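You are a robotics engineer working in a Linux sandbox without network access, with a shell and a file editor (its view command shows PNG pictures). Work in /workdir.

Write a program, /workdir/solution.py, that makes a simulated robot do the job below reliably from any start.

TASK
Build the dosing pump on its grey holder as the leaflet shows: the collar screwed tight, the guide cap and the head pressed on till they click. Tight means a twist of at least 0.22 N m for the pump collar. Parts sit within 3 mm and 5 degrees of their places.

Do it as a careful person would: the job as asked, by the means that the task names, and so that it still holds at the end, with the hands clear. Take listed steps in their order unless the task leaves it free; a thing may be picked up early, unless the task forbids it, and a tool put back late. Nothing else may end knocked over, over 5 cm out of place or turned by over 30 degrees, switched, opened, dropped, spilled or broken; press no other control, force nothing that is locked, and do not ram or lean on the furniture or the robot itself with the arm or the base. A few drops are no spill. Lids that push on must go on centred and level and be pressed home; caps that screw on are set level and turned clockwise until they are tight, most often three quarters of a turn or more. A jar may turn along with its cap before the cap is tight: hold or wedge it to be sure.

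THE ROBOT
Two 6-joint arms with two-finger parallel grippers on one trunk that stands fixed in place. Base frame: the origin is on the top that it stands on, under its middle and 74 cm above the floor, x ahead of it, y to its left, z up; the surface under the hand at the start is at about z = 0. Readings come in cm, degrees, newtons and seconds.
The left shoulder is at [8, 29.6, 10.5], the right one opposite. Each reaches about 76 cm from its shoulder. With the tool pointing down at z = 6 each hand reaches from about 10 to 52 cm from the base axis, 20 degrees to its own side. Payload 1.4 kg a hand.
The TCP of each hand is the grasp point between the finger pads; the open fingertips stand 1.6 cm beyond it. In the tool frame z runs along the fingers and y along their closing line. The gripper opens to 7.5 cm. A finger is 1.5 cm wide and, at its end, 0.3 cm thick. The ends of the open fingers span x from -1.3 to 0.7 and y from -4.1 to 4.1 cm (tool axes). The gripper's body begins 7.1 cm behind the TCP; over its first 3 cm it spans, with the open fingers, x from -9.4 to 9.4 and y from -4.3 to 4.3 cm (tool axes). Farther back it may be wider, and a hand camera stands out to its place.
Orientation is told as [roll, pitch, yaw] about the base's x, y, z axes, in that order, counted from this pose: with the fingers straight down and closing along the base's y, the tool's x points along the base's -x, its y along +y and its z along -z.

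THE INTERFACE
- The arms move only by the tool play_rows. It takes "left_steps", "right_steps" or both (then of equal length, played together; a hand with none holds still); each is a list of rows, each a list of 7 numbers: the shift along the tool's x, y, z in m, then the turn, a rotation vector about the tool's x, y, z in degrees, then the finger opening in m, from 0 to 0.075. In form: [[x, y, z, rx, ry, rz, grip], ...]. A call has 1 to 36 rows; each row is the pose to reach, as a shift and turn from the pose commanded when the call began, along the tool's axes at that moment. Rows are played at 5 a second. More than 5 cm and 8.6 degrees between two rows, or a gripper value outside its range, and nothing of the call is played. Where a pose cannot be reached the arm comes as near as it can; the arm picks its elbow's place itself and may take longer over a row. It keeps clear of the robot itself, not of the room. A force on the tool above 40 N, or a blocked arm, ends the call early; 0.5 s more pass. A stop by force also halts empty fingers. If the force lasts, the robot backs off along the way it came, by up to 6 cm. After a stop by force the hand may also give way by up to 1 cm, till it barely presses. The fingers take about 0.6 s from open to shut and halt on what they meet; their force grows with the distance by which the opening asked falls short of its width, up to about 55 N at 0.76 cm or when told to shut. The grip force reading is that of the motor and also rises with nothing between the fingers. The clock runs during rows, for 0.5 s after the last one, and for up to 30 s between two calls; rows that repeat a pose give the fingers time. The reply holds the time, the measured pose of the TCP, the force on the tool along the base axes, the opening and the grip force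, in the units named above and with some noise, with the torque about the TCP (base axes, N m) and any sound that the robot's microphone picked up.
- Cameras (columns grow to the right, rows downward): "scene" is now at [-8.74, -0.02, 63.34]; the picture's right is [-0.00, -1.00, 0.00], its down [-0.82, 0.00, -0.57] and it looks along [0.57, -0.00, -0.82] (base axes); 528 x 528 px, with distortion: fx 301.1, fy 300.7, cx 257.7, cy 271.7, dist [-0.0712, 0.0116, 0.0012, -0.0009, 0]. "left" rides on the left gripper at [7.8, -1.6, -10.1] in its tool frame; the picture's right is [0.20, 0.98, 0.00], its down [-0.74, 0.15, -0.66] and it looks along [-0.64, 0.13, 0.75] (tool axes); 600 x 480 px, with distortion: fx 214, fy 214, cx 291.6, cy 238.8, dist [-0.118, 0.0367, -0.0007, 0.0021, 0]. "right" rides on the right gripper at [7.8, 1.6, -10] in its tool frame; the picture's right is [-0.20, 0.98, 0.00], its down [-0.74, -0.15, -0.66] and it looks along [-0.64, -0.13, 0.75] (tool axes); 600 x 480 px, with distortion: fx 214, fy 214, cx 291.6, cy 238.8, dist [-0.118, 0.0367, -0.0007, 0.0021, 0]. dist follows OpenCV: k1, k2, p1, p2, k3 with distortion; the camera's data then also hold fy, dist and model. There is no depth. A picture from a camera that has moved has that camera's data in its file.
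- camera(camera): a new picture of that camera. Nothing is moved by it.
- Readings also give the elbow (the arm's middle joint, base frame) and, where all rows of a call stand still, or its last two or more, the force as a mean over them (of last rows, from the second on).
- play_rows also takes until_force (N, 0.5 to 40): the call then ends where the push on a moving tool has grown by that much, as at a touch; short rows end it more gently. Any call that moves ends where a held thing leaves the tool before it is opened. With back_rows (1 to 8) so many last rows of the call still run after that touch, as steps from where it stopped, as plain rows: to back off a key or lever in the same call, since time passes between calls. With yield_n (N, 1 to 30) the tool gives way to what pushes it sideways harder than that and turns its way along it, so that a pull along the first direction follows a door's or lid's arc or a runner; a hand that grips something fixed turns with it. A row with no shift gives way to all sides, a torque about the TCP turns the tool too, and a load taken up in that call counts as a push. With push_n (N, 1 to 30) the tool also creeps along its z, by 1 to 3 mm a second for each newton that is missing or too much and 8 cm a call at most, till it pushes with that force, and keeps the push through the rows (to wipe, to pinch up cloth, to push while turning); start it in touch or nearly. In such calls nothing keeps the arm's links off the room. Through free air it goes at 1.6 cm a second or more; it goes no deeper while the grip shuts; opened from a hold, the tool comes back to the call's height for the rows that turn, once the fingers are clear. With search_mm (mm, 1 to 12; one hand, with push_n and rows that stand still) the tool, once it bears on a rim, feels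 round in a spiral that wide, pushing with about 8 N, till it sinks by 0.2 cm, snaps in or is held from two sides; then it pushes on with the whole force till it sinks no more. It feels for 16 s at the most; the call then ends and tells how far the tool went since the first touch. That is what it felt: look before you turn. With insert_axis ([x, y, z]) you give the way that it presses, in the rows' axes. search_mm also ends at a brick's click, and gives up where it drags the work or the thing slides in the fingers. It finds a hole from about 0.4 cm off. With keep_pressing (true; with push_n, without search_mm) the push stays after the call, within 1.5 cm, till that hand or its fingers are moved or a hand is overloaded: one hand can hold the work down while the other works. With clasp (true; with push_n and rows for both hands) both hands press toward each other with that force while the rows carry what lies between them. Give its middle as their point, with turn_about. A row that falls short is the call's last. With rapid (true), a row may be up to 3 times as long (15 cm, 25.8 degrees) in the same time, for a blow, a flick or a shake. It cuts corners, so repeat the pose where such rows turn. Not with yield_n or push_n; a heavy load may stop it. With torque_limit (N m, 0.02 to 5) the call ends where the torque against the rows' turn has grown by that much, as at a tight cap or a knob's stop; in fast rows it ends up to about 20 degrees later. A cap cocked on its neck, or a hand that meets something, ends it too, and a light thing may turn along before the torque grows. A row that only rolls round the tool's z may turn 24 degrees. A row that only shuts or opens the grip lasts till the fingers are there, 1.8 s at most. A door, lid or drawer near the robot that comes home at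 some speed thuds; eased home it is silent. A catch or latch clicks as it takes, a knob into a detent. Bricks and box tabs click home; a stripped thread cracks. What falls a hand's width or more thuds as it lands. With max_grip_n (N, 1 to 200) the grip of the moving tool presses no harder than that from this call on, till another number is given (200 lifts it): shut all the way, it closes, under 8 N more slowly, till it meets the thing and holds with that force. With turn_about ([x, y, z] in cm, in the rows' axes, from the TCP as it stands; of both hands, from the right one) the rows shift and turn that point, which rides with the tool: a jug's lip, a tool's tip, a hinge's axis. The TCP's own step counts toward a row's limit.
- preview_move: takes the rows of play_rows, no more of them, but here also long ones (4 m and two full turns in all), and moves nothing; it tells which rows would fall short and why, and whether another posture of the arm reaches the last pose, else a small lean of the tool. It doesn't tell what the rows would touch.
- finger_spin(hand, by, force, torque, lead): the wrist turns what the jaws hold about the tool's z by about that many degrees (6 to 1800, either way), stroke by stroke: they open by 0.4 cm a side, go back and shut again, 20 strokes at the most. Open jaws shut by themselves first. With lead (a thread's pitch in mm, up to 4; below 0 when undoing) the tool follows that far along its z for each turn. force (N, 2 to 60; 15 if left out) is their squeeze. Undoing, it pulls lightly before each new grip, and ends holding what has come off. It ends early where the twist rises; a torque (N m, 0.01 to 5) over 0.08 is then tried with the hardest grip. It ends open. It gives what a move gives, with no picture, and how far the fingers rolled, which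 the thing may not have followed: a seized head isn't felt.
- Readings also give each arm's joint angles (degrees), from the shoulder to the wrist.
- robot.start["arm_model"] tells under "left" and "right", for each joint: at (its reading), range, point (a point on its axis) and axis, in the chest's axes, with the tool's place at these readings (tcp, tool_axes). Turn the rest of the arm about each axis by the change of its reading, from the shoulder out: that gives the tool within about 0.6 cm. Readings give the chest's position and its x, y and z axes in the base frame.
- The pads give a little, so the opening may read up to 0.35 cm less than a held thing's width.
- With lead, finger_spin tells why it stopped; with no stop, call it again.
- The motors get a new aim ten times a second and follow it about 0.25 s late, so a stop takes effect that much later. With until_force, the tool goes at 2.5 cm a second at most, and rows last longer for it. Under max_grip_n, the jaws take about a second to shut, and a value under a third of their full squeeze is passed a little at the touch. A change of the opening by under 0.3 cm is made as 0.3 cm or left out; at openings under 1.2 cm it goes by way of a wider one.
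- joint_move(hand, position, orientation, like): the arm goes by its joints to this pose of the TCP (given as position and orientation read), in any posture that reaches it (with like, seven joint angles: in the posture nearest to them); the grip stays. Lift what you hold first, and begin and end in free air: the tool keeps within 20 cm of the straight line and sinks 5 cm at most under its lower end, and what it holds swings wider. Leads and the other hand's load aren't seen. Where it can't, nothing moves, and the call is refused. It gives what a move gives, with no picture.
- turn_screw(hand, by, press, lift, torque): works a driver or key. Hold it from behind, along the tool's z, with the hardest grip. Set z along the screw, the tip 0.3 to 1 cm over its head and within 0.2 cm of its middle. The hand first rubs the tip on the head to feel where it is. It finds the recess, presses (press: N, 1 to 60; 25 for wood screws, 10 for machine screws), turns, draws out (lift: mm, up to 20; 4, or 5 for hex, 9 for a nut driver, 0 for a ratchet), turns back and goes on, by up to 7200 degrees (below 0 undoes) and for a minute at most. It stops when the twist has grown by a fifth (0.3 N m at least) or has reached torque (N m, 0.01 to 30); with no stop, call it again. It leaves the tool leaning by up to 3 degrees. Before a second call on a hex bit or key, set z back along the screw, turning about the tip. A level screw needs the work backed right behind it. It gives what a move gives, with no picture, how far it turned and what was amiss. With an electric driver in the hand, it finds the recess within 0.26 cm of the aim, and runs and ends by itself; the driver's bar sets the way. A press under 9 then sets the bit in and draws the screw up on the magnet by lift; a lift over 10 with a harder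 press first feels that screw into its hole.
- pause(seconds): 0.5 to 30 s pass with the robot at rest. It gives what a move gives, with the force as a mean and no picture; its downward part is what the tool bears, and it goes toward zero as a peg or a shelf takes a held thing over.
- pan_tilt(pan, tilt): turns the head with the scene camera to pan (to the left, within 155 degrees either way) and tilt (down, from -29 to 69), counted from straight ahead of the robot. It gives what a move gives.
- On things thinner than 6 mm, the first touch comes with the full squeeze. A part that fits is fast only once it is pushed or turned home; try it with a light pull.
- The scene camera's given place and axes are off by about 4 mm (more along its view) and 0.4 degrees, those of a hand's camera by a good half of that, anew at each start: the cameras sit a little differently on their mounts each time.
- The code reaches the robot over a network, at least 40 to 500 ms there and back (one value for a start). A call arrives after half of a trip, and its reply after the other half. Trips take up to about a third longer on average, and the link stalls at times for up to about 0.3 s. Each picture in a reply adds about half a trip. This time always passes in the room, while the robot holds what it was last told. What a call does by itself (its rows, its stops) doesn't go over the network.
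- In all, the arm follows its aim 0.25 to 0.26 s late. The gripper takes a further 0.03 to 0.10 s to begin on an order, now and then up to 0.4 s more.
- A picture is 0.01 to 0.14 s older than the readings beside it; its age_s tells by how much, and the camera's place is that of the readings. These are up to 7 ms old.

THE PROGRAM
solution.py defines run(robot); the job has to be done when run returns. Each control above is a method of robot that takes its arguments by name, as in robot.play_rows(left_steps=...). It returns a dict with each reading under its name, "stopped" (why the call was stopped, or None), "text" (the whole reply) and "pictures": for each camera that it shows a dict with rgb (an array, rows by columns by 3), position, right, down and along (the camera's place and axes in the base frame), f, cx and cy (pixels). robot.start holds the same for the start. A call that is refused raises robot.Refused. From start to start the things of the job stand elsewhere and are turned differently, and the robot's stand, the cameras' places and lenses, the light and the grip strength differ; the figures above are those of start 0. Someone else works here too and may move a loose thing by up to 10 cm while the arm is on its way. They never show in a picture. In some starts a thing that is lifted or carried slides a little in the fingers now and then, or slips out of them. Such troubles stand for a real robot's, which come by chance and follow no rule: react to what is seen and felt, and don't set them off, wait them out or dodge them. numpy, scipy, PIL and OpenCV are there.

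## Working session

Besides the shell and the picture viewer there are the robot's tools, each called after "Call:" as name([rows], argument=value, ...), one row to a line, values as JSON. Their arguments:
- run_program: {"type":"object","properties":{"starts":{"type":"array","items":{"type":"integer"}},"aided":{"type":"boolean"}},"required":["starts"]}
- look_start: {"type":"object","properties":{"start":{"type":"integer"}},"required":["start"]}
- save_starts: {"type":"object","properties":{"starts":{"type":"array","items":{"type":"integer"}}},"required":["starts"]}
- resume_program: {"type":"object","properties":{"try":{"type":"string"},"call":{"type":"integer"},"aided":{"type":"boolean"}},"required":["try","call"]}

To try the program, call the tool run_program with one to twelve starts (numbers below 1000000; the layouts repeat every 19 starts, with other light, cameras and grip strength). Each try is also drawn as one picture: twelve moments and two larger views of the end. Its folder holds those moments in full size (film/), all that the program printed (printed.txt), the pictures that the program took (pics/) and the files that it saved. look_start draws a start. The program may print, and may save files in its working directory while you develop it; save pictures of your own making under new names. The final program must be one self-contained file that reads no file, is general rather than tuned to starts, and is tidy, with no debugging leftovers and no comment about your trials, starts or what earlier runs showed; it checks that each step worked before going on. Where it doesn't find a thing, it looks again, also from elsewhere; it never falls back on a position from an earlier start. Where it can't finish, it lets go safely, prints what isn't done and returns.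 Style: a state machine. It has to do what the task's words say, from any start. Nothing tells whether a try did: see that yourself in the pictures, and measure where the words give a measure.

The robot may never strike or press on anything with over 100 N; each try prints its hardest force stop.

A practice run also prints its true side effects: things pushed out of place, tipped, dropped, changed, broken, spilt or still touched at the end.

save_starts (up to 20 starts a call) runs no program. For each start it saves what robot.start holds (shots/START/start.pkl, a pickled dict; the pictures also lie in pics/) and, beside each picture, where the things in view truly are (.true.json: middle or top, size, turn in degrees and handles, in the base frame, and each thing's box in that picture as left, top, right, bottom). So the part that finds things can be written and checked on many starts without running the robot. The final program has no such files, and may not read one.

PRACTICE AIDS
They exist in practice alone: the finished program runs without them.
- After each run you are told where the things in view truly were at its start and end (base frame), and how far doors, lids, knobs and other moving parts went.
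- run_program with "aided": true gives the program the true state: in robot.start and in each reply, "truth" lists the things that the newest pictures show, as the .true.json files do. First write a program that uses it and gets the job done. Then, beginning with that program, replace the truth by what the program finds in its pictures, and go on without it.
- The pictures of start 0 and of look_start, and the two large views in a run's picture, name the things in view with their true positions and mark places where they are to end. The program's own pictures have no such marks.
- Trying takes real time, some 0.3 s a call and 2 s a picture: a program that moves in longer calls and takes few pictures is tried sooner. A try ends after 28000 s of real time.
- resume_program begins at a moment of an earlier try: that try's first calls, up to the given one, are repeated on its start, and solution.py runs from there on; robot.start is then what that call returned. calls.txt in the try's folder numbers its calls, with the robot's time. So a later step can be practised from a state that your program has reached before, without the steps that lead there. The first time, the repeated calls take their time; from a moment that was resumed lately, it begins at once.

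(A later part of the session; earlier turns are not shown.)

```bash
cd /workdir && cat src/e_arms.py
```

```text
# ---------------------------------------------------------------- the arms

TABLE_POINTS = np.array(list(itertools.product(np.arange(10, 50, 1.5), np.arange(-32, 30, 1.5), [0.0])))


class Setback(Exception):
    """A step did not go as planned."""


class Link:
    """The robot and its newest readings."""

    def __init__(self, robot):
        self.robot, self.reading, self.clicked = robot, robot.start, False

    def call(self, control, **arguments):
        try:
            reply = getattr(self.robot, control)(**arguments)
        except self.robot.Refused as refusal:
            raise Setback(f"{control} was refused: {refusal}") from refusal
        if "left_position" in reply:
            self.reading = reply
        self.clicked |= any(line.startswith("heard") and ("snap" in line or "click" in line) for line in reply["text"].splitlines())
        return reply

    def view(self, camera):
        view = View(self.call("camera", camera=camera)["pictures"][camera], TABLE_POINTS)
        view.camera = camera
        return view


class Chain:
    """The joints of one arm as the robot's own model gives them."""

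    def __init__(self, model, chest):
        self.used = [i for i, (low, high) in enumerate(model["range"]) if high > low]
        self.zero, self.range = (np.array(model[key])[self.used] for key in ("at", "range"))
        self.points = np.array(model["point"])[self.used] + chest
        self.axes = unit(np.array(model["axis"])[self.used])
        self.end = Pose(np.add(model["tcp"], chest), squared_up(np.transpose(model["tool_axes"])))

    def frames(self, q):
        """The tool's pose, and a point and the axis of each joint."""
        link, points, axes = Pose(), [], []
        for angle, point, axis in zip(np.radians(q - self.zero), self.points, self.axes):
            points.append(link.to_world(point))
            axes.append(link.R @ axis)
            rotation = turn(axis * angle)
            link = link * Pose(point - rotation @ point, rotation)
        return link * self.end, np.array(points), np.array(axes)

    def tool(self, q):
        return self.frames(q)[0]

    def jacobian(self, q):
        tool, points, axes = self.frames(q)
        return tool, np.vstack([np.cross(axes, tool.p - points).T, axes.T])

    def solve(self, pose, seed=None):
        """Joint angles that give the pose, whatever their ranges; None if there are none."""
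        if seed is None:
            swing = bearing(pose.p - self.points[0]) - bearing(self.end.p - self.points[0])
            seed = self.zero + np.eye(6)[0] * self.axes[0, 2] * wrap(swing)
        q, weights = np.array(seed, float), np.array([1, 1, 1, 20, 20, 20.0])
        for _ in range(25):
            tool, jacobian = self.jacobian(q)
            miss, jacobian = tool.step_to(pose) * weights, jacobian * weights[:, None]
            if np.linalg.norm(miss) < 2e-3:
                return q
            step = np.linalg.solve(jacobian.T @ jacobian + 0.5 * np.eye(6), jacobian.T @ miss)
            q += np.degrees(step * min(1, 0.5 / np.abs(step).max()))
        return None


def eased(count):
    """Shares of a way, for so many rows, that begin and end gently."""
    t = np.arange(1, count + 1) / count
    return (t + t * t * (3 - 2 * t)) / 2


class Arm:
    """One arm with its camera. Poses are true ones, as far as pictures have corrected the readings."""

    FRICTION = np.array([0.33, 1.1, 0.9, 0.9, 0.45, 0.55])
    STIFFNESS = np.array([80.0, 80.0, 80.0, 10.0, 10.0, 10.0])
    WIDEST = 7.5

    def __init__(self, link, hand):
        self.link, self.hand = link, hand
        start = link.reading
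        self.chain = Chain(start["arm_model"][hand], start["chest position"])
        self.offsets, self.base_shift, self.drift = np.zeros(6), np.zeros(3), np.zeros(6)
        self.lead_up, self.lead_down = self.FRICTION.copy(), -self.FRICTION
        self.command, self.grip = self.read_pose, self.opening
        self.mount = self.command.inverse() * View(start["pictures"][hand], TABLE_POINTS).stated

    @property
    def read_pose(self):
        return Pose(self.link.reading[f"{self.hand}_position"], tool_axes(*self.link.reading[f"{self.hand}_orientation"]))

    @property
    def opening(self):
        return self.link.reading[f"{self.hand}_opening"]

    @property
    def q(self):
        return self.chain.solve(self.read_pose, np.array(self.link.reading[f"{self.hand}_joint angles"])[self.chain.used])

    @property
    def pose(self):
        return self.pose_at(self.q)

    def pose_at(self, q):
        return self.chain.tool(q + self.offsets).shifted(self.base_shift).stepped(self.drift)

    def joints_for(self, pose, seed=None, margin=2.5):
        """The joint readings at a pose, or None if it is out of reach."""
        q = self.chain.solve(pose.stepped(-self.drift).shifted(-self.base_shift), seed)
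        if q is None:
            return None
        q -= self.offsets
        return q if (np.abs(q - self.chain.range.mean(1)) < np.ptp(self.chain.range, axis=1) / 2 - margin).all() else None

    def reaches(self, pose, rise):
        """Whether the tool gets to a pose, and to some way above it, with room to spare."""
        postures = (self.joints_for(pose.shifted(UP * z), margin=4.0) for z in (0, rise))
        return all(q is not None and self.own_room(q) > 0 for q in postures)

    def own_room(self, q):
        """How far the open hand is from where the robot stops it for its own base and upper arm."""
        tool, (base, shoulder, elbow, *_), _ = self.chain.frames(q)
        return min(cKDTree(np.linspace(a, b, 12)).query(tool.to_world(OPEN_HAND))[0].min() - keep
                   for a, b, keep in ((base * [1, 1, 0], base + 4 * UP, 8.2), (shoulder, elbow, 6.0)))

    def heading_to(self, point):
        return bearing(point - self.chain.points[0])

    def look(self):
        view = self.link.view(self.hand)
        view.joints, view.pose = self.q, self.pose * self.mount
        view.fingers = Fingers(view, self.mount, self.opening)
        return view

    def trust(self, view):
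        """Take over where a fitted picture says that the hand is."""
        self.drift = np.zeros(6)
        self.drift = self.pose_at(view.joints).step_to(view.pose * self.mount.inverse())

    def find_mount(self):
        """Find how the camera sits on the hand, from the fingers in its picture."""
        view = self.look()
        view.pose, view.hidden[int(0.6 * view.size[1]):] = self.mount, 1
        fingers = Body("fingers", Pose(), finger_solids(self.opening))
        shifts = {(view, fingers): Outline(view, [fingers]).best_shift(view, 12)}
        fit([view], [fingers], [Prior(view, self.mount, 0.3, 0.25)], (4, 3, 2, 2), shifts)
        self.mount = view.pose

    def calibrate(self, views, landmark):
        """Find the joints' offsets from pictures that were fitted to a landmark."""
        def misses(x):
            self.offsets, self.base_shift = x[:6], x[6:]
            rows = [x / np.r_[np.full(6, 3.0), 0.5, 0.5, 0.15]]
            for view in views:
                error = self.pose_at(view.joints) * self.mount * view.pose.inverse()
                rows += [(error.to_world(landmark) - landmark) / 0.12, np.degrees(turn_vector(error.R)) / 0.35]
            return np.concatenate(rows)

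        self.drift = np.zeros(6)
        return np.abs(misses(least_squares(misses, np.zeros(9), loss="soft_l1", diff_step=1e-3, x_scale=1.0).x)).max()

    def anchor(self):
        """Command the pose that is read. Rows count from the command, which a stop leaves unknown."""
        self.command, reading = self.read_pose, self.link.reading
        self.link.call("joint_move", hand=self.hand, position=reading[f"{self.hand}_position"],
                       orientation=reading[f"{self.hand}_orientation"], like=reading[f"{self.hand}_joint angles"])

    def play(self, aims, **options):
        """Play rows through the aims, which are poses as the robot reads them."""
        for first in range(0, len(aims), 36):
            chunk = aims[first:first + 36]
            steps = [self.command.inverse() * aim for aim in chunk]
            rows = [np.r_[s.p / 100, np.degrees(turn_vector(s.R)), self.grip / 100].tolist() for s in steps]
            reply = self.link.call("play_rows", **{f"{self.hand}_steps": rows}, **options)
            if reply["stopped"] or "out of reach" in reply["text"]:
                self.anchor()
                if not reply["stopped"] and np.linalg.norm(self.command.p - chunk[-1].p) > 2.0:
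                    raise Setback(f"the {self.hand} arm fell short")
                break
            self.command = chunk[-1]
        return reply

    def follow(self, path, hold=2, load=None, **options):
        """Move through joint readings, each command leading its joint by what friction takes.

        load is a force, in newtons, that the tool is to put on what it touches at the end.
        """
        here, way, aims = self.q, np.zeros(6), []
        lag = np.clip(self.chain.solve(self.command, here) - here, -1.7 * self.FRICTION, 1.7 * self.FRICTION)
        stuck = np.where(np.abs(path[-1] - here) < 0.8, lag, 0)
        up, down = np.maximum(self.lead_up, stuck), np.minimum(self.lead_down, stuck)
        for q in path:
            moved = np.abs(q - here) > 0.1
            way, here = np.where(moved, np.sign(q - here), way), np.where(moved, q, here)
            aims.append(here + np.select([way > 0, way < 0], [up, down], 0.5 * lag))
        if load is not None:
            aims.append(aims[-1] + np.degrees(self.chain.jacobian(here)[1][:3].T @ load / 100 / self.STIFFNESS))
        reply = self.play(self._spaced(aims) + [self.chain.tool(aims[-1])] * hold, **options)
        if load is None and not options and not reply["stopped"]:
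            self._learn(way, aims[-1] - self.q)
        return reply

    def move(self, path, **options):
        """Follow a path in free air. Near its own body the robot may have bent the last command unannounced."""
        if (np.abs(self.chain.solve(self.command, self.q) - self.q) > 1.5 * self.FRICTION + 0.2).any():
            self.anchor()
        return self.follow(path, **options)

    def _spaced(self, aims):
        poses, last = [], self.chain.solve(self.command, self.q)
        for q in aims:
            step = self.chain.tool(last).step_to(self.chain.tool(q))
            count = int(max(np.linalg.norm(step[:3]) / 4.6, np.degrees(np.linalg.norm(step[3:])) / 8.0)) + 1
            poses += [self.chain.tool(last + (q - last) * (i + 1) / count) for i in range(count)]
            last = q
        return poses

    def _learn(self, way, lag):
        usual = np.clip(lag * way, 0.2 * self.FRICTION, 2 * self.FRICTION) * way
        self.lead_up += np.where(way > 0, 0.5 * (usual - self.lead_up), 0)
        self.lead_down += np.where(way < 0, 0.5 * (usual - self.lead_down), 0)

    def line(self, goal, pace):
        """Joint readings along the straight way to a pose, pace cm apart."""
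        start, q, path = self.pose, self.q, []
        step = start.step_to(goal)
        length = max(np.linalg.norm(step[:3]), np.degrees(np.linalg.norm(step[3:])) / 4)
        for share in eased(int(length / pace) + 2):
            q = self.joints_for(start.stepped(step * share), q, margin=1.2)
            if q is None:
                raise Setback(f"the {self.hand} hand cannot reach {np.round(goal.p)}")
            path.append(q)
        return path

    def slide(self, goal, pace=1.5, **options):
        return self.move(self.line(goal, pace), **options)

    def rise(self, height):
        return self.slide(self.pose.shifted(UP * height))

    def nudge(self, point, goal, axes, joints, **options):
        """Bring a point of the tool frame to a goal, along some base axes and by some joints alone."""
        q, here = self.q, self.pose.to_world(point)
        _, pivots, directions = self.chain.frames(q + self.offsets)
        levers = np.cross(directions, here - pivots).T[np.ix_(axes, joints)]
        step = np.zeros(6)
        step[joints] = np.degrees(np.linalg.pinv(levers) @ (goal - here)[axes])
        return self.move([q + step * share for share in eased(int(np.abs(step).max() / 0.5) + 1)], **options)

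    def trim(self, point, goal):
        """Take out what friction has left of a sideways miss, with the wrist, whose levers are short."""
        for _ in range(4):
            if np.linalg.norm((self.pose.to_world(point) - goal)[:2]) > 0.055:
                self.nudge(point, goal, [0, 1], [3, 4, 5])

    def set_grip(self, opening, force=None):
        self.grip = float(np.clip(opening, 0.0, self.WIDEST))
        return self.play([self.command] * 2, **({"max_grip_n": force} if force else {}))
```

```bash
cd /workdir && cat src/h_job.py | head -330
```

```text
# ---------------------------------------------------------------- the job

class Job:
    """The state machine. Each state is a method that returns the next one."""

    def __init__(self, robot):
        self.link = Link(robot)
        self.arms = [Arm(self.link, hand) for hand in ("left", "right")]
        self.bench = Bench()
        self.todo = list(STEPS)
        self.grasp = self.held = self.in_hand = None
        self.refuted, self.setbacks, self.calibrated = [], 0, False
        self.failed, self.free_twists, self.cocked = [], [], False

    @property
    def step(self):
        return self.todo[0]

    @property
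    def arm(self):
        return self.grasp.arm

    @property
    def watcher(self):
        return next(arm for arm in self.arms if arm is not self.arm)

    @property
    def gripping(self):
        return self.arm.grip == 0 and -0.45 < self.arm.opening - self.step.width < 0.3

    def on_axis(self, height):
        return np.r_[self.bench.holder.pose.p[:2], height]

    # -- moves that several states use

    def travel(self, arm, goal):
        points = hand_points(max(arm.opening, arm.grip))
        if self.held and arm is self.arm:
            points = np.vstack([points, self.in_hand.to_world(surface_points(self.held.solids))])
        other = next(a for a in self.arms if a is not arm)
        if np.linalg.norm(goal.p - arm.pose.p) > 8:
            arm.drift = np.zeros(6)
        reply = arm.move(route(arm, goal, points, self.bench.obstacles() + [OtherArm(other, other.q)]))
        if reply["stopped"]:
            raise Setback(f"the {arm.hand} arm was stopped: {reply['stopped']}")

    def park(self, arm, outwards=15.0):
        goal = parked(arm, outwards)
        if np.linalg.norm(arm.pose.p - goal.p) > 3:
            self.travel(arm, goal)

    def make_way(self, goal):
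        """Park the idle arm where it leaves the working one room at a pose."""
        idle, q = self.watcher, self.arm.joints_for(goal)
        points = np.vstack([goal.to_world(OPEN_HAND), link_points(self.arm, q)])
        self.park(idle, max((15.0, 45.0, 75.0), key=lambda outwards: min(
            9.0, clearance(points, [OtherArm(idle, idle.joints_for(parked(idle, outwards)))]))))

    def face_holder(self, arm, back, height, lean, aside=0.0):
        heading = arm.heading_to(self.bench.holder.pose.p)
        spot = self.on_axis(height) + about_z(heading) @ [-back, aside, 0]
        if np.linalg.norm(arm.pose.p - spot) > 2:
            self.travel(arm, Pose(spot, leaning(arm.heading_to(spot), lean)))

    def watch(self):
        self.face_holder(self.watcher, 15, max(self.step.over + 7, 17), 18)

    def release(self, rise):
        self.held = None
        self.arm.set_grip(max(self.step.width + 1.3, self.arm.opening))
        self.arm.rise(rise)

    def sight_holder(self, arm, span):
        view = arm.look()
        bodies = self.bench.fixed + [view.fingers]
        shift = Outline(view, bodies).best_shift(view, span)
        shifts = {(view, body): shift for body in self.bench.fixed}
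        support = fit([view], bodies, [Prior(view, view.pose, 1.5, 3.0)], (8, 6, 4, 3, 2, 2), shifts)
        return view, support[view, self.bench.holder][0]

    def measure_held(self, settled=True):
        """Where the held part is, from both hands' pictures. A settled one keeps its place unless it has slid."""
        if not self.gripping:
            raise Setback("it has slipped out")
        views = [self.arm.look(), self.watcher.look()]
        fingers = [view.fingers for view in views]
        priors = [Prior(view, view.pose, 0.3, 0.5) for view in views]
        fit(views, self.bench.fixed + fingers, priors, (5, 3, 2))
        camera, poses, tries = self.arm.mount.inverse(), [view.pose for view in views], []
        bodies = self.bench.fixed + [self.held] + fingers
        kept = (0.15, (2, 2), 0, 0.06) if settled else (0.4, (3, 2, 2), 0, 0.06)
        for slack, spans, reach, bonus in (kept, (1.0, (6, 4, 3, 2, 2), 0, 0.0), (2.5, (4, 3, 2, 2), 18, -0.05)):
            if reach and max(tries)[0] > 0.72:
                break
            for view, pose in zip(views, poses):
                view.pose = pose
            self.held.pose = views[0].pose * camera * self.in_hand
            shifts = {(view, self.held): Outline(view, bodies).of(bodies.index(self.held)).best_shift(view, reach)
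                      for view in views if reach}
            grip = Prior(self.held, camera * self.in_hand, slack * np.array([0.25, 0.1, 0.4]),
                         slack * np.array([1.0, 4.0, 4.0]), camera.R, views[0], self.in_hand.to_local(PINCH))
            support = fit(views, bodies, priors + [grip], spans, shifts)
            shares = [support[view, self.held][0] for view in views]
            tries.append((np.mean(shares) + bonus, shares, slack, self.held.pose, [view.pose for view in views]))
        _, shares, _, self.held.pose, poses = max(tries)
        for arm, view, pose in zip((self.arm, self.watcher), views, poses):
            view.pose = pose
            arm.trust(view)
        self.in_hand = self.arm.pose.inverse() * self.held.pose
        return shares

    def over_pump(self, arm, in_hand, foot):
        """The tool's pose that stands a held part upright over the pump with its foot at a point."""
        part = stood(in_hand, foot, arm.heading_to(self.on_axis(0)))
        if self.step.part == "head":
            part = Pose(foot, about_z(self.bench.holder.pose.yaw + SPOUT_YAW))
        return part * in_hand.inverse()

    def tool_for(self, foot):
        return self.over_pump(self.arm, self.in_hand, foot)

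    def fits_on(self, arm, in_hand, margin):
        """Whether an arm can put a part on the pump as it holds it."""
        poses = (self.over_pump(arm, in_hand, self.on_axis(z)) for z in (self.step.over + 2.5, self.step.seat))
        return all(arm.joints_for(pose, margin=margin) is not None for pose in poses)

    def direct_grasp(self, body):
        """The best grasp with which a part goes straight onto the pump, if there is one."""
        options = grasps(self.arms, self.step, body, self.bench.obstacles(body), self.failed)
        return next((grasp for grasp in options
                     if self.fits_on(grasp.arm, grasp.pose(self.step, body.pose).inverse() * body.pose, 6.0)), None)

    def landing_for(self, arm, in_hand):
        """The pose in which to put a held part down so that a direct grasp takes it; None if there is none."""
        name, plans = self.step.part, []
        spots, free = self.bench.places(9.0, [body for body in self.bench.loose.values() if body.name != name])
        spots = spots[free & (spots[..., 2] == 0)]
        spot = spots[np.linalg.norm(spots - arm.chain.points[0] * [1, 0.65, 0] - [24, 0, 0], axis=1).argmin()]
        for swing in range(-90, 91, 30):
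            landed = Body(name, stood(in_hand, spot, arm.heading_to(spot) + swing))
            second = arm.reaches(landed.pose * in_hand.inverse(), LOOK_HEIGHT) and self.direct_grasp(landed)
            if second:
                plans.append((abs(second.heading - second.arm.heading_to(spot)) + 0.7 * abs(swing), landed.pose))
        return min(plans, key=lambda plan: plan[0])[1] if plans else None

    def relay_grasp(self, body):
        """A grasp with which a part can be put down where a direct grasp takes it."""
        options = grasps(self.arms, self.step, body, self.bench.obstacles(body), self.failed)
        for grasp in itertools.islice(options, 0, 40, 8):
            if self.landing_for(grasp.arm, grasp.pose(self.step, body.pose).inverse() * body.pose):
                return grasp
        raise Setback("no grasp reaches it")

    def foreground(self, view):
        """What a view shows besides the robot and the things that are fixed."""
        clouds, boards = [MAST_CLOUD], []
        for arm in self.arms:
            clouds += view.fingers.clouds if view.camera == arm.hand else arm_clouds(arm)
        for body in self.bench.fixed:
            for solid, cloud in zip(body.solids, body.clouds):
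                (boards if solid.paint == "wood" else clouds).append(cloud)
        return Foreground(view, clouds, boards, self.bench.leaflet.clouds if self.bench.leaflet else [])

    def scan(self, grounds):
        """Place the loose parts by the scene's view, which comes first, and by all views where that leaves doubt."""
        bench, seen = self.bench, []

        def search(name):
            spots, free = bench.places(radius_of(name), seen)
            for part, spot in self.refuted:
                free &= (part != name) | (np.linalg.norm((spots - spot)[..., :2], axis=-1) > 1.5)
            sighting = Sighting(0.0, None) if name == "barrel" else locate(grounds[:1], name, spots, free)
            return locate(grounds, name, spots, free) if sighting.score < SURE and len(grounds) > 1 else sighting

        bench.strangers = []
        for names in (COLOURED, PLAIN):
            sightings = {step.part: search(step.part) for step in self.todo if step.part in names}
            while sightings:
                score, body = sightings.pop(max(sightings, key=lambda name: sightings[name].score))
                if score < (LIKELY if len(grounds) > 1 else SURE):
                    break
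                bench.loose[body.name] = body
                seen.append(body)
                for ground in grounds:
                    ground.close(body)
                for name, (_, rival) in sightings.items():
                    if rival and np.linalg.norm(rival.pose.p - body.pose.p) < 7:
                        sightings[name] = search(name)
            if names is COLOURED:
                strangers = [ground.close_strangers() for ground in grounds][0]
                bench.strangers = [Post(centre, top, radius) for centre, radius, top in strangers]

    # -- the machine

    def run(self):
        state = self.start
        while state:
            state = self.advance(state)

    def advance(self, state):
        if self.setbacks > PATIENCE:
            return self.give_up()
        try:
            return state()
        except (Setback, ValueError) as setback:
            self.note(setback)
            return self.recover if self.todo else self.give_up

    def note(self, setback):
        print(f"{self.step.part if self.todo else 'end'}: {setback}")
        self.setbacks += 1

    # -- states

    def start(self):
        for arm in self.arms:
            arm.anchor()
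            self.park(arm, outwards=0.0)
            self.park(arm)
        return self.survey

    def survey(self):
        if self.setbacks:
            pan, tilt = GLANCES[self.setbacks % len(GLANCES)]
            self.link.call("pan_tilt", pan=pan, tilt=tilt)
        bench, view = self.bench, self.link.view("scene")
        bench.holder = bench.tray = None
        bench.leaflet = find_leaflet(view)
        ground, bodies = self.foreground(view), []
        for name in ("holder", "tray"):
            score, body = locate([ground], name, SPOTS, True)
            if score < 0.6:
                raise Setback(f"the {name} is not to be seen")
            ground.close(body)
            bodies.append(body)
        fit([view], bodies, [Prior(body, body.pose, (1, 1, 0.01), (0.01, 0.01, 3)) for body in bodies], (4, 3, 2, 2))
        bench.holder, bench.tray = bodies
        self.scan([self.foreground(view)])
        return self.calibrate

    def calibrate(self):
        grounds = [self.foreground(self.link.view("scene"))]
        for arm in self.arms:
            arm.find_mount()
            views = []
            for place in ((14, 20, 22), (5, 18, 16, 8), (3, 13, 10), (5, 18, 22, -8)):
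                self.face_holder(arm, *place)
                view, share = self.sight_holder(arm, 12 if views else 44)
                if share > 0.45:
                    views.append(view)
                    grounds.append(self.foreground(view))
                    arm.calibrate(views, self.on_axis(3.0))
            self.park(arm)
            if len(views) < 3:
                raise Setback(f"the {arm.hand} camera does not find the holder")
        self.scan(grounds)
        self.calibrated = True
        return self.find

    def find(self):
        for arm in self.arms:
            self.park(arm)
        self.scan([self.foreground(self.link.view("scene"))])
        return self.approach if self.step.part in self.bench.loose else self.look_around

    def look_around(self):
        grounds = [self.foreground(self.link.view("scene"))]
        for arm in self.arms:
            shoulder = arm.chain.points[0] * [1, 1, 0]
            for inwards, reach, lean in LOOKOUTS:
                heading = -inwards * np.sign(shoulder[1])
                self.travel(arm, Pose(shoulder + about_z(heading) @ [reach, 0, 19], leaning(heading, lean)))
                view, share = self.sight_holder(arm, 12)
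                if share < 0.45:
                    view.pose = arm.pose * arm.mount
                grounds.append(self.foreground(view))
            self.park(arm)
        self.scan(grounds)
        if self.step.part not in self.bench.loose:
            self.refuted.clear()
            raise Setback("it is nowhere to be seen")
        return self.approach

    def approach(self):
        body = self.bench.loose[self.step.part]
        self.grasp = self.direct_grasp(body) or self.relay_grasp(body)
        goal = self.grasp.pose(self.step, body.pose).shifted(UP * LOOK_HEIGHT)
        self.make_way(goal)
        self.arm.grip = self.grasp.opening
        self.travel(self.arm, goal)
        return self.pick

    def sight_part(self, body, stand, views, span):
        """Fit a part and its neighbours to one more picture on the way down. Returns the share of its outline found."""
        arm, view = self.arm, self.arm.look()
        view.hidden[silhouette(view, view.fingers.clouds, 2)] = 1
        view.guess = view.pose
        views.append(view)
        group = [other for other in self.bench.loose.values() if np.linalg.norm(other.pose.p - body.pose.p) < 6]
        shift = Outline(view, group).best_shift(view, span)
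        priors = [Prior(views[0], views[0].guess, (0.3, 0.3, 0.2), 0.4)]
        priors += [Prior(b, (arm.pose_at(a.joints) * arm.mount).inverse() * arm.pose_at(b.joints) * arm.mount, 0.05, 0.15, parent=a)
                   for a, b in zip(views, views[1:])]
        priors += [Prior(b, stand if b is body else b.pose, (1.5, 1.5, 0.02), (0.1, 0.1, 15 if b.name == "head" else 0.1))
                   for b in group]
        support = fit(views, self.bench.fixed + group, priors, (4, 3, 2, 2), {(view, b): shift for b in group if len(views) == 1})
        arm.trust(view)
        return support[view, body][0]

    def pick(self):
        arm, body = self.arm, self.bench.loose[self.step.part]
        stand, views = body.pose, []
        for height in (2.0, 0.7, 0.0):
            share, moved = self.sight_part(body, stand, views, 24), np.linalg.norm(body.pose.p - stand.p)
            if share < (0.5 if moved > 2.0 else 0.3):
                self.refuted.append((body.name, stand.p))
                del self.bench.loose[body.name]
                raise Setback("it is not where it was seen")
            if moved > 2.0:
                return self.approach
            goal = self.grasp.pose(self.step, body.pose).shifted(UP * height)
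            arm.slide(goal, 0.8)
        if np.linalg.norm((arm.pose.p - goal.p)[:2]) > 0.12:
            arm.trim(np.zeros(3), goal.p)
        self.sight_part(body, stand, views, 4)
        self.in_hand = arm.pose.inverse() * body.pose
        self.in_hand.p[1] += self.grasp.aside - self.in_hand.to_world(UP * self.step.tip)[1]
        arm.set_grip(0, self.step.squeeze)
```

```bash
cd /workdir && sed -n 331,600p src/h_job.py
```

```text
        self.held = self.bench.loose.pop(body.name)
        stuck = self.bench.on_pump(body.pose.p)
        if stuck and body.name in PRESSED and body.pose.p[2] < self.step.rest + 1:
            return self.press
        arm.rise(self.step.over + 2 - body.pose.p[2] if stuck else LOOK_HEIGHT)
        if not self.gripping:
            raise Setback("the fingers have not got it")
        return self.carry

    def put_down(self):
        landing = self.landing_for(self.arm, self.in_hand)
        if landing is None:
            raise Setback("there is no room to put it down")
        goal = landing * self.in_hand.inverse()
        self.make_way(goal)
        self.travel(self.arm, goal.shifted(UP * LOOK_HEIGHT))
        self.arm.slide(goal.shifted(-0.15 * UP), 0.5)
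        self.held.pose, self.bench.loose[self.held.name] = landing, self.held
        self.release(LOOK_HEIGHT)
        return self.find

    def carry(self):
        if not self.fits_on(self.arm, self.in_hand, 2.5):
            return self.put_down
        self.travel(self.arm, self.tool_for(self.on_axis(self.step.over + 2.5)))
        self.watch()
        return self.align

    def align(self):
        arm, step = self.arm, self.step
        self.link.clicked = False
        self.measure_held(settled=False)
        mouth = self.sight_stem()[0] if step.part in PRESSED else self.on_axis(0)
        for height in sorted({step.over + 1.3, min(step.over, step.entry + 2) + 1.3, step.entry + 0.45})[::-1]:
            arm.slide(self.tool_for(np.r_[mouth[:2], height]), 0.5)
            self.measure_held()
        for _ in range(4):
            if self.held.pose.tilt > 3.5:
                arm.slide(self.tool_for(np.r_[mouth[:2], step.entry + 0.45]), 0.5)
            elif np.linalg.norm((self.held.pose.p - mouth)[:2]) > 0.06:
                arm.trim(self.in_hand.p, mouth)
            else:
                break
            self.measure_held()
        if np.linalg.norm((self.held.pose.p - mouth)[:2]) > 0.3:
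            raise Setback("it does not come over the middle")
        return self.insert

    def sight_stem(self):
        """Where the top of the piston's stem is, which has some play, and the share of its outline found."""
        piston = next(body for body in self.bench.built if body.name == "piston")
        piston.pose = Pose(self.on_axis(7.85))
        views = [arm.look() for arm in self.arms]
        bodies = self.bench.fixed + ([self.held] if self.held else []) + [view.fingers for view in views]
        shifts = {}
        for view in views:
            outline = Outline(view, bodies, 1.5).of(bodies.index(piston))
            outline.keep(outline.points[:, 2] > 15)
            if len(outline.uv) > 4:
                shifts[view, piston] = outline.best_shift(view, 10)
        support = fit(views, bodies, [Prior(piston, piston.pose, (0.03, 0.03, 0.25), (3, 3, 1), pivot=UP)], (2, 2), shifts)
        return piston.pose.to_world(UP * STEM), max(support[view, piston][0] for view in views)

    def insert(self):
        arm, step = self.arm, self.step
        arm.nudge(self.in_hand.p, self.on_axis(max(step.entry - 0.5, step.seat)), [2], [1])
        self.measure_held()
        for height in sorted({max(step.entry - 2.0, step.seat), step.seat})[::-1]:
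            for slack in (0.15, 0.45):
                if self.held.pose.p[2] > height + slack:
                    arm.slide(self.tool_for(self.on_axis(height)), 0.4)
                    self.measure_held()
            if self.held.pose.p[2] > height + 0.65 and not (step.part in PRESSED and height == step.seat):
                raise Setback("it does not go down")
        return self.press if step.part in PRESSED else self.let_go

    def press(self):
        arm = self.arm
        arm.set_grip(0, 200)
        for force in range(4, 37, 3):
            if not self.link.clicked:
                goal = self.tool_for(self.on_axis((arm.pose * self.in_hand).p[2]))
                arm.follow(arm.line(goal, 1.0)[-1:], hold=3, load=-UP * force)
        arm.move([arm.q])
        if not self.link.clicked:
            raise Setback("it does not click")
        self.measure_held()
        for _ in range(2):
            if self.step.part == "head" and abs(wrap(self.held.pose.yaw - self.bench.holder.pose.yaw - SPOUT_YAW)) > 2.0:
                arm.slide(self.tool_for(self.on_axis(self.step.rest)), 0.3)
                self.measure_held()
        return self.let_go

    def let_go(self):
        self.release(3.0)
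        return self.check if self.step.rest else self.peek

    def peek(self):
        """Look down into the barrel."""
        arm, axis = self.arm, self.on_axis(0)
        self.park(self.watcher)
        for lean, swing in itertools.product((10, 13, 16, 20), (0, 30, -30, 60, -60)):
            heading = arm.heading_to(axis) + swing
            eye = axis + about_z(heading) @ [-0.9 - 0.11 * lean, 0, 17.5]
            goal = Pose(eye, leaning(heading, lean)) * Pose(-arm.mount.p)
            if arm.reaches(goal, 0) and clearance(goal.to_world(OPEN_HAND), self.bench.obstacles()) > 1.5:
                self.travel(arm, goal)
                self.peeked = self.sight_holder(arm, 10)
                break
        return self.done

    def sight_on_pump(self, heights):
        """The part as it fits both hands' pictures best, starting from some heights, and the share of its outline found."""
        views = [self.arm.look(), self.watcher.look()]
        name, tries = self.step.part, []
        others = [body for body in self.bench.fixed if body.name != name] + [view.fingers for view in views]
        fit(views, others, [Prior(view, view.pose, 0.3, 0.5) for view in views], (5, 3, 2))
        for height in heights:
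            body = Body(name, Pose(self.on_axis(height), about_z(self.bench.holder.pose.yaw + SPOUT_YAW)))
            play = Prior(body, body.pose, 0.3, (4, 4, 5 if name == "head" else 0.1))
            outlines = [Outline(view, [body] + others, 2.0).of(0) for view in views]
            shifts = {(view, body): outline.best_shift(view, 6) for view, outline in zip(views, outlines)}
            support = fit(views, others + [body], [play], (4, 3, 2, 2), shifts)
            found, count = np.transpose([support[view, body] for view in views])
            tries.append(Sighting(found @ count / max(count.sum(), 8), body))
            if tries[-1].score > 0.65:
                break
        return max(tries, key=lambda sighting: sighting.score)

    def sits(self, body, height):
        miss = body.pose.p - self.on_axis(height)
        askew = abs(wrap(body.pose.yaw - self.bench.holder.pose.yaw - SPOUT_YAW)) if body.name == "head" else 0
        return np.linalg.norm(miss[:2]) < 0.28 and abs(miss[2]) < 0.35 and max(body.pose.tilt, askew) < 4.5

    def check(self):
        """Find the part on the pump: in its place, or stuck on the way there."""
        step = self.step
        self.watch()
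        share, body = self.sight_on_pump(np.arange(step.rest or step.seat - 1, step.over + 0.5, 0.8))
        if share < 0.55:
            raise Setback("it is not on the pump")
        if not self.sits(body, step.rest) or step.part in PRESSED and not self.link.clicked:
            self.note("it does not sit right")
            self.bench.loose[step.part] = body
            return self.approach
        self.bench.built.append(body)
        return self.screw if step.part == "collar" else self.done

    def done(self):
        self.todo.pop(0)
        self.setbacks, self.failed, self.grasp = 0, [], None
        return self.find if self.todo else self.finish

    def collar_pose(self, swing, sunk=0.0):
        heading = self.arm.heading_to(self.on_axis(0)) + swing
        foot = Pose(self.on_axis(self.bench.built[-1].pose.p[2] - sunk))
        return self.grasp._replace(heading=heading, lean=SCREW_LEAN).pose(self.step, foot)

    @property
    def swing(self):
        return wrap(bearing(-self.arm.pose.R[:, 0]) - self.arm.heading_to(self.on_axis(0)))

    def stroke(self, end, pace, lead=0.0, **options):
        """Turn the hand about the pump's axis, sinking by lead for each turn."""
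        arm, start, path = self.arm, self.swing, [self.arm.q]
        for swing in np.linspace(start, end, int(abs(end - start) / pace) + 2)[1:]:
            path.append(arm.joints_for(self.collar_pose(swing, lead * (start - swing) / 360), path[-1], margin=0))
            if path[-1] is None:
                raise Setback("the wrist does not get round the collar")
        return arm.follow(path[1:], **options)

    @property
    def twist(self):
        return self.link.reading[f"{self.arm.hand}_ft_torque"][2]

    def take_collar(self, swing):
        """Open the hand, turn it back and grip the collar anew, lightly enough to spare the thread."""
        arm, collar = self.arm, self.bench.built[-1]
        arm.set_grip(7.2)
        arm.slide(self.collar_pose(self.swing))
        self.stroke(swing, 7.0)
        view = arm.look()
        priors = [Prior(view, view.pose, 0.3, 0.5), Prior(collar, collar.pose, (0.1, 0.1, 0.5), (2, 2, 1))]
        fit([view], self.bench.fixed + [view.fingers], priors, (5, 3, 2, 2))
        arm.trust(view)
        arm.slide(self.collar_pose(swing), 0.5)
        arm.set_grip(0, 14)

    def screw(self):
        self.park(self.watcher)
        if len(self.free_twists) > 9:
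            raise Setback("it does not get tight")
        if self.cocked:
            self.take_collar(-STROKE)
            self.stroke(STROKE, 5.5, THREAD_PITCH)
            self.cocked = False
        self.take_collar(STROKE)
        if self.stroke(-STROKE, 5.5, THREAD_PITCH, torque_limit=0.3)["stopped"]:
            return self.tighten
        self.free_twists.append(self.twist)
        return self.screw

    def tighten(self):
        """Turn on in small steps till the twist, less the wrist's own friction, is well past what is asked."""
        wanted = TIGHT + 0.13 + np.median(self.free_twists or [0.1])
        self.take_collar(30.0)
        aim = self.swing
        for squeeze in (14, 19, 24):
            self.arm.set_grip(0, squeeze)
            for _ in range(8):
                aim -= 1.3
                self.stroke(aim, 5.0, hold=3)
                if self.twist > wanted:
                    self.arm.move([self.arm.q])
                    self.release(3.0)
                    return self.check_collar
        self.free_twists.append(min(self.twist, 0.15))
        return self.screw

    def check_collar(self):
        self.watch()
        share, body = self.sight_on_pump((TIGHT_HEIGHT, self.step.rest))
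        self.cocked = share < 0.55 or not self.sits(body, TIGHT_HEIGHT)
        if self.cocked:
            raise Setback("it is tight but not down")
        self.bench.built[-1] = body
        return self.done

    def finish(self):
        for arm in self.arms:
            self.park(arm)

    def recover(self):
        if not self.calibrated:
            return self.start
        if self.bench.built and self.bench.built[-1].name == self.step.part == "collar":
            return self.screw
        if self.held and self.gripping:
            self.arm.rise(min(3.0, max(self.step.over + 2.5 - (self.arm.pose * self.in_hand).p[2], 0)))
            return self.carry
        if self.grasp:
            self.failed.append(self.grasp)
            dropped_on_pump = self.held and self.bench.on_pump(self.arm.pose.p)
            self.release(3.0 if self.arm.pose.p[2] < 7 or self.bench.on_pump(self.arm.pose.p) else 0.0)
            if dropped_on_pump:
                return self.check if self.step.rest else self.peek
        return self.find

    def give_up(self):
        print("Not done:", ", ".join(step.part for step in self.todo) or "parking the arms")
        with contextlib.suppress(Setback, ValueError):
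            if self.held and self.gripping:
                self.put_down()
        with contextlib.suppress(Setback, ValueError):
            if self.grasp:
                self.release(3.0)
        with contextlib.suppress(Setback, ValueError):
            self.finish()


def run(robot):
    Job(robot).run()
```

```bash
cd /workdir && cat src/f_bench.py src/g_plan.py
```

```text
# ---------------------------------------------------------------- the bench and ways across it

# Cuts across a finger up to its heel, and the gripper's body with its camera, in the tool frame.
FINGER_ROOM = np.array(FINGER[:4] + [(-6.0, -9.2, 0.9, 2.3), (-7.1, -9.4, 0.9, 2.3)])[::-1]
LINK_RADIUS = 4.5
BODY_POINTS = np.array(list(itertools.product(np.linspace(-9.4, 9.4, 11), np.linspace(-4.3, 4.3, 6), (-7.1, -10, -13))))


def hand_points(opening):
    points = []
    for z in np.linspace(1.6, -7.1, 12):
        far, near, thickness = (np.interp(z, FINGER_ROOM[:, 0], FINGER_ROOM[:, i]) for i in (1, 2, 3))
        across = np.linspace(far, near, int(near - far) + 2)
        points += [(x, side * (opening / 2 + y), z) for x in across for side in (-1, 1) for y in (0, thickness)]
    return np.vstack([points, BODY_POINTS])


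OPEN_HAND = hand_points(7.5)


class Post:
    """An upright obstacle: a rectangle with rounded corners, from the table up to a height."""

    def __init__(self, centre, top, radius=0.0, half=(0.0, 0.0), yaw=0.0):
        self.frame, self.top = Pose(np.r_[centre[:2], 0.0], about_z(yaw)), top
        self.radius, self.half = radius, np.array(half)

    def distance(self, points):
        local = self.frame.to_local(points)
        out = np.abs(local[..., :2]) - self.half
        side = np.linalg.norm(np.maximum(out, 0), axis=-1) + np.minimum(out.max(-1), 0) - self.radius
        above = local[..., 2] - self.top
        return np.where((side > 0) & (above > 0), np.hypot(side, above), np.maximum(side, above))


class Wall:
    """A body of one convex solid, as an obstacle."""

    def __init__(self, body):
        self.pose, self.planes = body.pose, body.solids[0].planes

    def distance(self, points):
        return (self.pose.to_local(points) @ self.planes[:, :3].T + self.planes[:, 3]).max(-1)


def link_points(arm, q):
    """Points along the middle of an arm's links."""
    joints = arm.chain.frames(q)[1]
    return np.vstack([np.linspace(a, b, 6) for a, b in zip(joints[1:], joints[2:])])


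def arm_clouds(arm):
    """Clouds of points whose convex outlines cover an arm in a picture."""
    ball = unit(np.array([p for p in itertools.product((-1, 0, 1), repeat=3) if any(p)])) * (LINK_RADIUS + 1)
    joints, points = arm.chain.frames(arm.q)[1], hand_points(arm.opening)
    fingers, body = np.split(points, [-len(BODY_POINTS)])
    camera = np.vstack([arm.mount.p + 0.6 * ball, body])
    plate = joints[0] * [1, 1, 0] + list(itertools.product((-5, 5), (-11, 11), (0, 1)))
    return [np.vstack([a + ball, b + ball]) for a, b in zip(joints, joints[1:])] + [plate] + [
        arm.pose.to_world(cloud) for cloud in (fingers[fingers[:, 1] < 0], fingers[fingers[:, 1] > 0], camera)]


class OtherArm:
    """An arm that stands still, as an obstacle."""

    def __init__(self, arm, q):
        self.hand = cKDTree(arm.pose_at(q).to_world(hand_points(arm.opening)))
        self.links = cKDTree(link_points(arm, q))

    def distance(self, points):
        return np.minimum(self.hand.query(points)[0] - 1.0, self.links.query(points)[0] - LINK_RADIUS)


def posts_of(body):
    """Posts that enclose a body, one for each of its solids."""
    posts = []
    for solid in body.solids:
        frame = body.pose * solid.frame
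        if isinstance(solid, Hull):
            low, high = solid.corners.min(0), solid.corners.max(0)
            posts.append(Post(frame.to_world((low + high) / 2), frame.p[2] + high[2], 0, (high - low)[:2] / 2, frame.yaw))
        elif isinstance(solid, Ball):
            posts.append(Post(frame.p, frame.p[2] + solid.radius, solid.radius))
        else:
            radius, length = solid.a.max(0)
            a, b = frame.to_world([UP * solid.a[:, 1].min(), UP * length])
            top = max(a[2], b[2]) + radius * np.sin(np.radians(frame.tilt))
            posts.append(Post((a + b) / 2, top, radius, (np.linalg.norm((b - a)[:2]) / 2, 0), bearing(b - a)))
    return posts


MAST = [Post((0, 0), 70.0, 3.0), Post((0, 0), 3.5, 0.0, (6.0, 6.0))]
PLATES = [Post((6, y), 0.5, 0.0, (7.5, 12.0)) for y in (-30, 30)]
MAST_CLOUD = np.array(list(itertools.product((-6, 6), (-6, 6), (0, 10))))


class Bench:
    """What stands where."""

    def __init__(self):
        self.holder = self.tray = self.leaflet = None
        self.built, self.loose, self.strangers = [], {}, []

    @property
    def fixed(self):
        return [body for body in (self.holder, self.tray) if body] + self.built

    def _posts(self, bodies):
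        return [post for body in bodies + ([Body("bar", self.tray.pose)] if self.tray else []) for post in posts_of(body)]

    def _surroundings(self):
        return self.strangers + ([Wall(self.leaflet)] if self.leaflet else []) + MAST

    def on_pump(self, point):
        return np.linalg.norm((point - self.holder.pose.p)[:2]) < 4.5 and point[2] > 1.5

    def obstacles(self, taken=None):
        """All but a part that is to be taken, and but the pump if that part is stuck on it."""
        fixed = [self.tray] if taken and self.on_pump(taken.pose.p) else self.fixed
        loose = [body for body in self.loose.values() if not taken or body.name != taken.name]
        return self._posts(fixed + loose) + self._surroundings()

    def places(self, radius, bodies=()):
        """The bench's spots, raised onto the boards, and at which of them a thing has room besides some bodies."""
        spots, free = SPOTS.copy(), np.ones(SPOTS.shape[:2], bool)
        for post in self._posts(self.fixed):
            if post.top < 2:
                over = post.distance(SPOTS - 9 * UP) < radius - 0.9
                spots[over, 2] = np.maximum(spots[over, 2], post.top)
        tall = [post for post in self._posts(self.fixed) if post.top >= 2]
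        for obstacle in tall + [post for body in bodies for post in posts_of(body)] + self._surroundings() + PLATES:
            free &= obstacle.distance(SPOTS + 0.2 * UP) > radius - 0.5
        if self.leaflet:
            free &= self.leaflet.pose.to_local(SPOTS)[..., 0] < 0
        return spots, free


def clearance(points, obstacles):
    return min((obstacle.distance(points).min() for obstacle in obstacles), default=np.inf)


def sweep(arm, start, end):
    """Joint readings along the direct way between two postures."""
    step = arm.pose_at(start).step_to(arm.pose_at(end))
    rows = max(np.linalg.norm(step[:3]) / 3.0, np.degrees(np.linalg.norm(step[3:])) / 5.5, np.abs(end - start).max() / 7)
    return [start + (end - start) * share for share in eased(int(rows) + 2)]


def raised(arm, pose, height):
    """The posture above a pose at some height, leaning the tool as far as that takes."""
    heading = bearing(-pose.R[:, 0])
    spot = np.r_[pose.p[:2], max(height, pose.p[2])]
    radial = arm.heading_to(spot)
    for axes in [pose.R] + [leaning(h, lean) for h in (heading, radial) for lean in (20, 28, 36, 44)]:
        q = arm.joints_for(Pose(spot, axes), margin=4.0)
        if q is not None:
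            return q
    return None


def route(arm, goal, points, obstacles):
    """The simplest way to a pose on which the given points of the tool frame keep clear."""
    end = arm.joints_for(goal)
    if end is None:
        raise Setback(f"the {arm.hand} hand cannot reach {np.round(goal.p)}")

    def room(path):
        cloud = np.array([arm.pose_at(q).to_world(points) for q in path])
        links = np.array([link_points(arm, q) for q in path])
        return min(clearance(cloud, obstacles), cloud[..., 2].min(), clearance(links, obstacles) - LINK_RADIUS,
                   2.0 + min(map(arm.own_room, path)))

    wanted = min(2.5, 0.8 * room([arm.q, end]))
    ways = []
    for height in (0, 12, 16, 20, 24):
        up, over = raised(arm, arm.pose, height), raised(arm, goal, height)
        for stops in ([up], [over], [up, over]) if height else ([],):
            if all(q is not None for q in stops):
                stops = [arm.q] + stops + [end]
                path = [q for a, b in zip(stops, stops[1:]) if np.abs(b - a).max() > 0.5 for q in sweep(arm, a, b)]
                path = path or [end]
                ways.append((room(path), path))
                if ways[-1][0] >= wanted:
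                    return path
    return max(ways, key=lambda way: way[0])[1]


# ---------------------------------------------------------------- the steps and their grasps

class Step(NamedTuple):
    part: str
    width: float    # across the place where the fingers take it
    tip: float      # height of the fingertips over its foot
    squeeze: float  # newtons
    over: float     # height of its foot when it is just clear of what is built so far
    entry: float    # ... when it has to be well centred
    seat: float     # ... to which it is lowered
    rest: float     # ... when it is in place; 0 if it drops out of sight
    aside: float = 0.0  # from its axis to the wall by which it is taken


STEPS = [
    Step("gasket", 0.6, -0.2, 12, 8.1, 8.1, 8.0, 8.0, aside=2.15),
    Step("barrel", 3.52, 7.3, 25, 8.3, 8.3, 1.76, 1.8),
    Step("ball", 1.6, 0.25, 15, 10.1, 10.1, 10.1, 0),
    Step("cage", 2.95, 0.95, 15, 10.1, 10.1, 9.35, 0),
    Step("spring", 2.6, 1.7, 10, 10.1, 10.1, 8.7, 0),
    Step("piston", 1.3, 5.4, 25, 10.1, 10.1, 8.2, 7.85),
    Step("collar", 5.68, 0.75, 25, 15.7, 8.7, 7.55, 7.7),
    Step("cap", 4.2, 0.3, 40, 15.7, 14.5, 9.3, 9.3),
    Step("head", 3.96, 1.3, 40, 15.7, 15.6, 14.2, 13.95),
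]
PRESSED = ("cap", "head")
PINCH = np.array([0.05, 0.0, 1.15])
TIP_CORNERS = np.array([(x, 0.0, z) for z, far, near, _ in FINGER[:2] for x in (far, near)])
LOOK_HEIGHT = 4.5
LOOKOUTS = ((65, 18, 18), (30, 18, 18), (20, 29, 24), (-5, 20, 18))  # inwards of straight ahead, reach, lean
SPOUT_YAW = -90.0
GLANCES = ((0, 55), (12, 48), (-12, 62))  # pan and tilt of the head
PATIENCE = 8
SCREW_LEAN, STROKE, THREAD_PITCH = 15.0, 85.0, 0.38
TIGHT = 0.22  # N m
TIGHT_HEIGHT = 6.9


class Grasp(NamedTuple):
    arm: Arm
    heading: float
    lean: float
    opening: float
    aside: float

    def pose(self, step, part):
        """The tool's pose with its fingers at a part. Heading and lean count as if that stood upright."""
        axes = leaning(self.heading, self.lean)
        overhang = -((TIP_CORNERS - PINCH) @ axes[2]).min()
        return Pose(part.p, part.tipping) * Pose(UP * (step.tip + overhang) - axes @ (PINCH + [0, self.aside, 0]), axes)


def parked(arm, outwards):
    shoulder = arm.chain.points[0] * [1, 1, 0]
    heading = outwards * np.sign(shoulder[1])
    return Pose(shoulder + about_z(heading) @ [18, 0, 24], leaning(heading, 30))


def stood(in_hand, foot, heading):
    """The upright pose of a held part with its foot at a point, when the hand has some heading."""
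    return Pose(foot, about_z(heading + 90 - bearing(in_hand.R[1])))


def grasps(arms, step, body, obstacles, failed):
    """The grasps that reach a standing part and keep clear of the rest, the best first; unlike ones that failed."""
    foot, middle = body.pose.p, body.pose.p + UP * max(step.tip, 0.8)
    near = [obstacle for obstacle in obstacles if obstacle.distance(foot[None])[0] < 20]
    openings = {min(step.width + spare, Arm.WIDEST) for spare in (2.2, 1.4, 0.8)}
    swept = {opening: np.vstack([hand_points(step.width), hand_points(opening)]) for opening in openings}
    options = [Grasp(arm, arm.heading_to(foot) + swing, *rest) for arm, swing, *rest in itertools.product(
        arms, range(-105, 106, 15), range(2, 43, 5), openings, {step.aside, -step.aside})]

    def effort(grasp):
        reach = np.linalg.norm((foot - grasp.arm.chain.points[0])[:2])
        swing = abs(grasp.heading - grasp.arm.heading_to(foot))
        tried = sum(other.arm is grasp.arm and abs(other.heading - grasp.heading) < 25 for other in failed)
        return swing / 60 + abs(grasp.lean - 20) / 15 + max(reach - 32, 0) / 10 - grasp.opening / 2 + 0.8 * tried

    if step.part == "head":
        options = [grasp for grasp in options if abs(abs(wrap(body.pose.yaw - grasp.heading)) - 90) > 42 and effort(grasp) < -1]
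    queue = sorted((effort(grasp), i, False) for i, grasp in enumerate(options))
    while queue:
        cost, i, rated = heapq.heappop(queue)
        grasp = options[i]
        tool = grasp.pose(step, body.pose)
        if not rated:
            points = tool.to_world(swept[grasp.opening])
            room = min(clearance(points, near), points[-len(BODY_POINTS):, 2].min())
            if room > 0.1:
                sight = middle + np.arange(1.5, 10, 0.5)[:, None] * unit(tool.to_world(grasp.arm.mount.p) - middle)
                hidden = np.clip(0.8 - clearance(sight, near), 0, 1)
                heapq.heappush(queue, (cost + 3 * max(1.5 - room, 0) ** 2 + 3 * hidden, i, True))
        elif grasp.arm.reaches(tool, LOOK_HEIGHT):
            if clearance(link_points(grasp.arm, grasp.arm.joints_for(tool)), obstacles) > LINK_RADIUS:
                yield grasp
```

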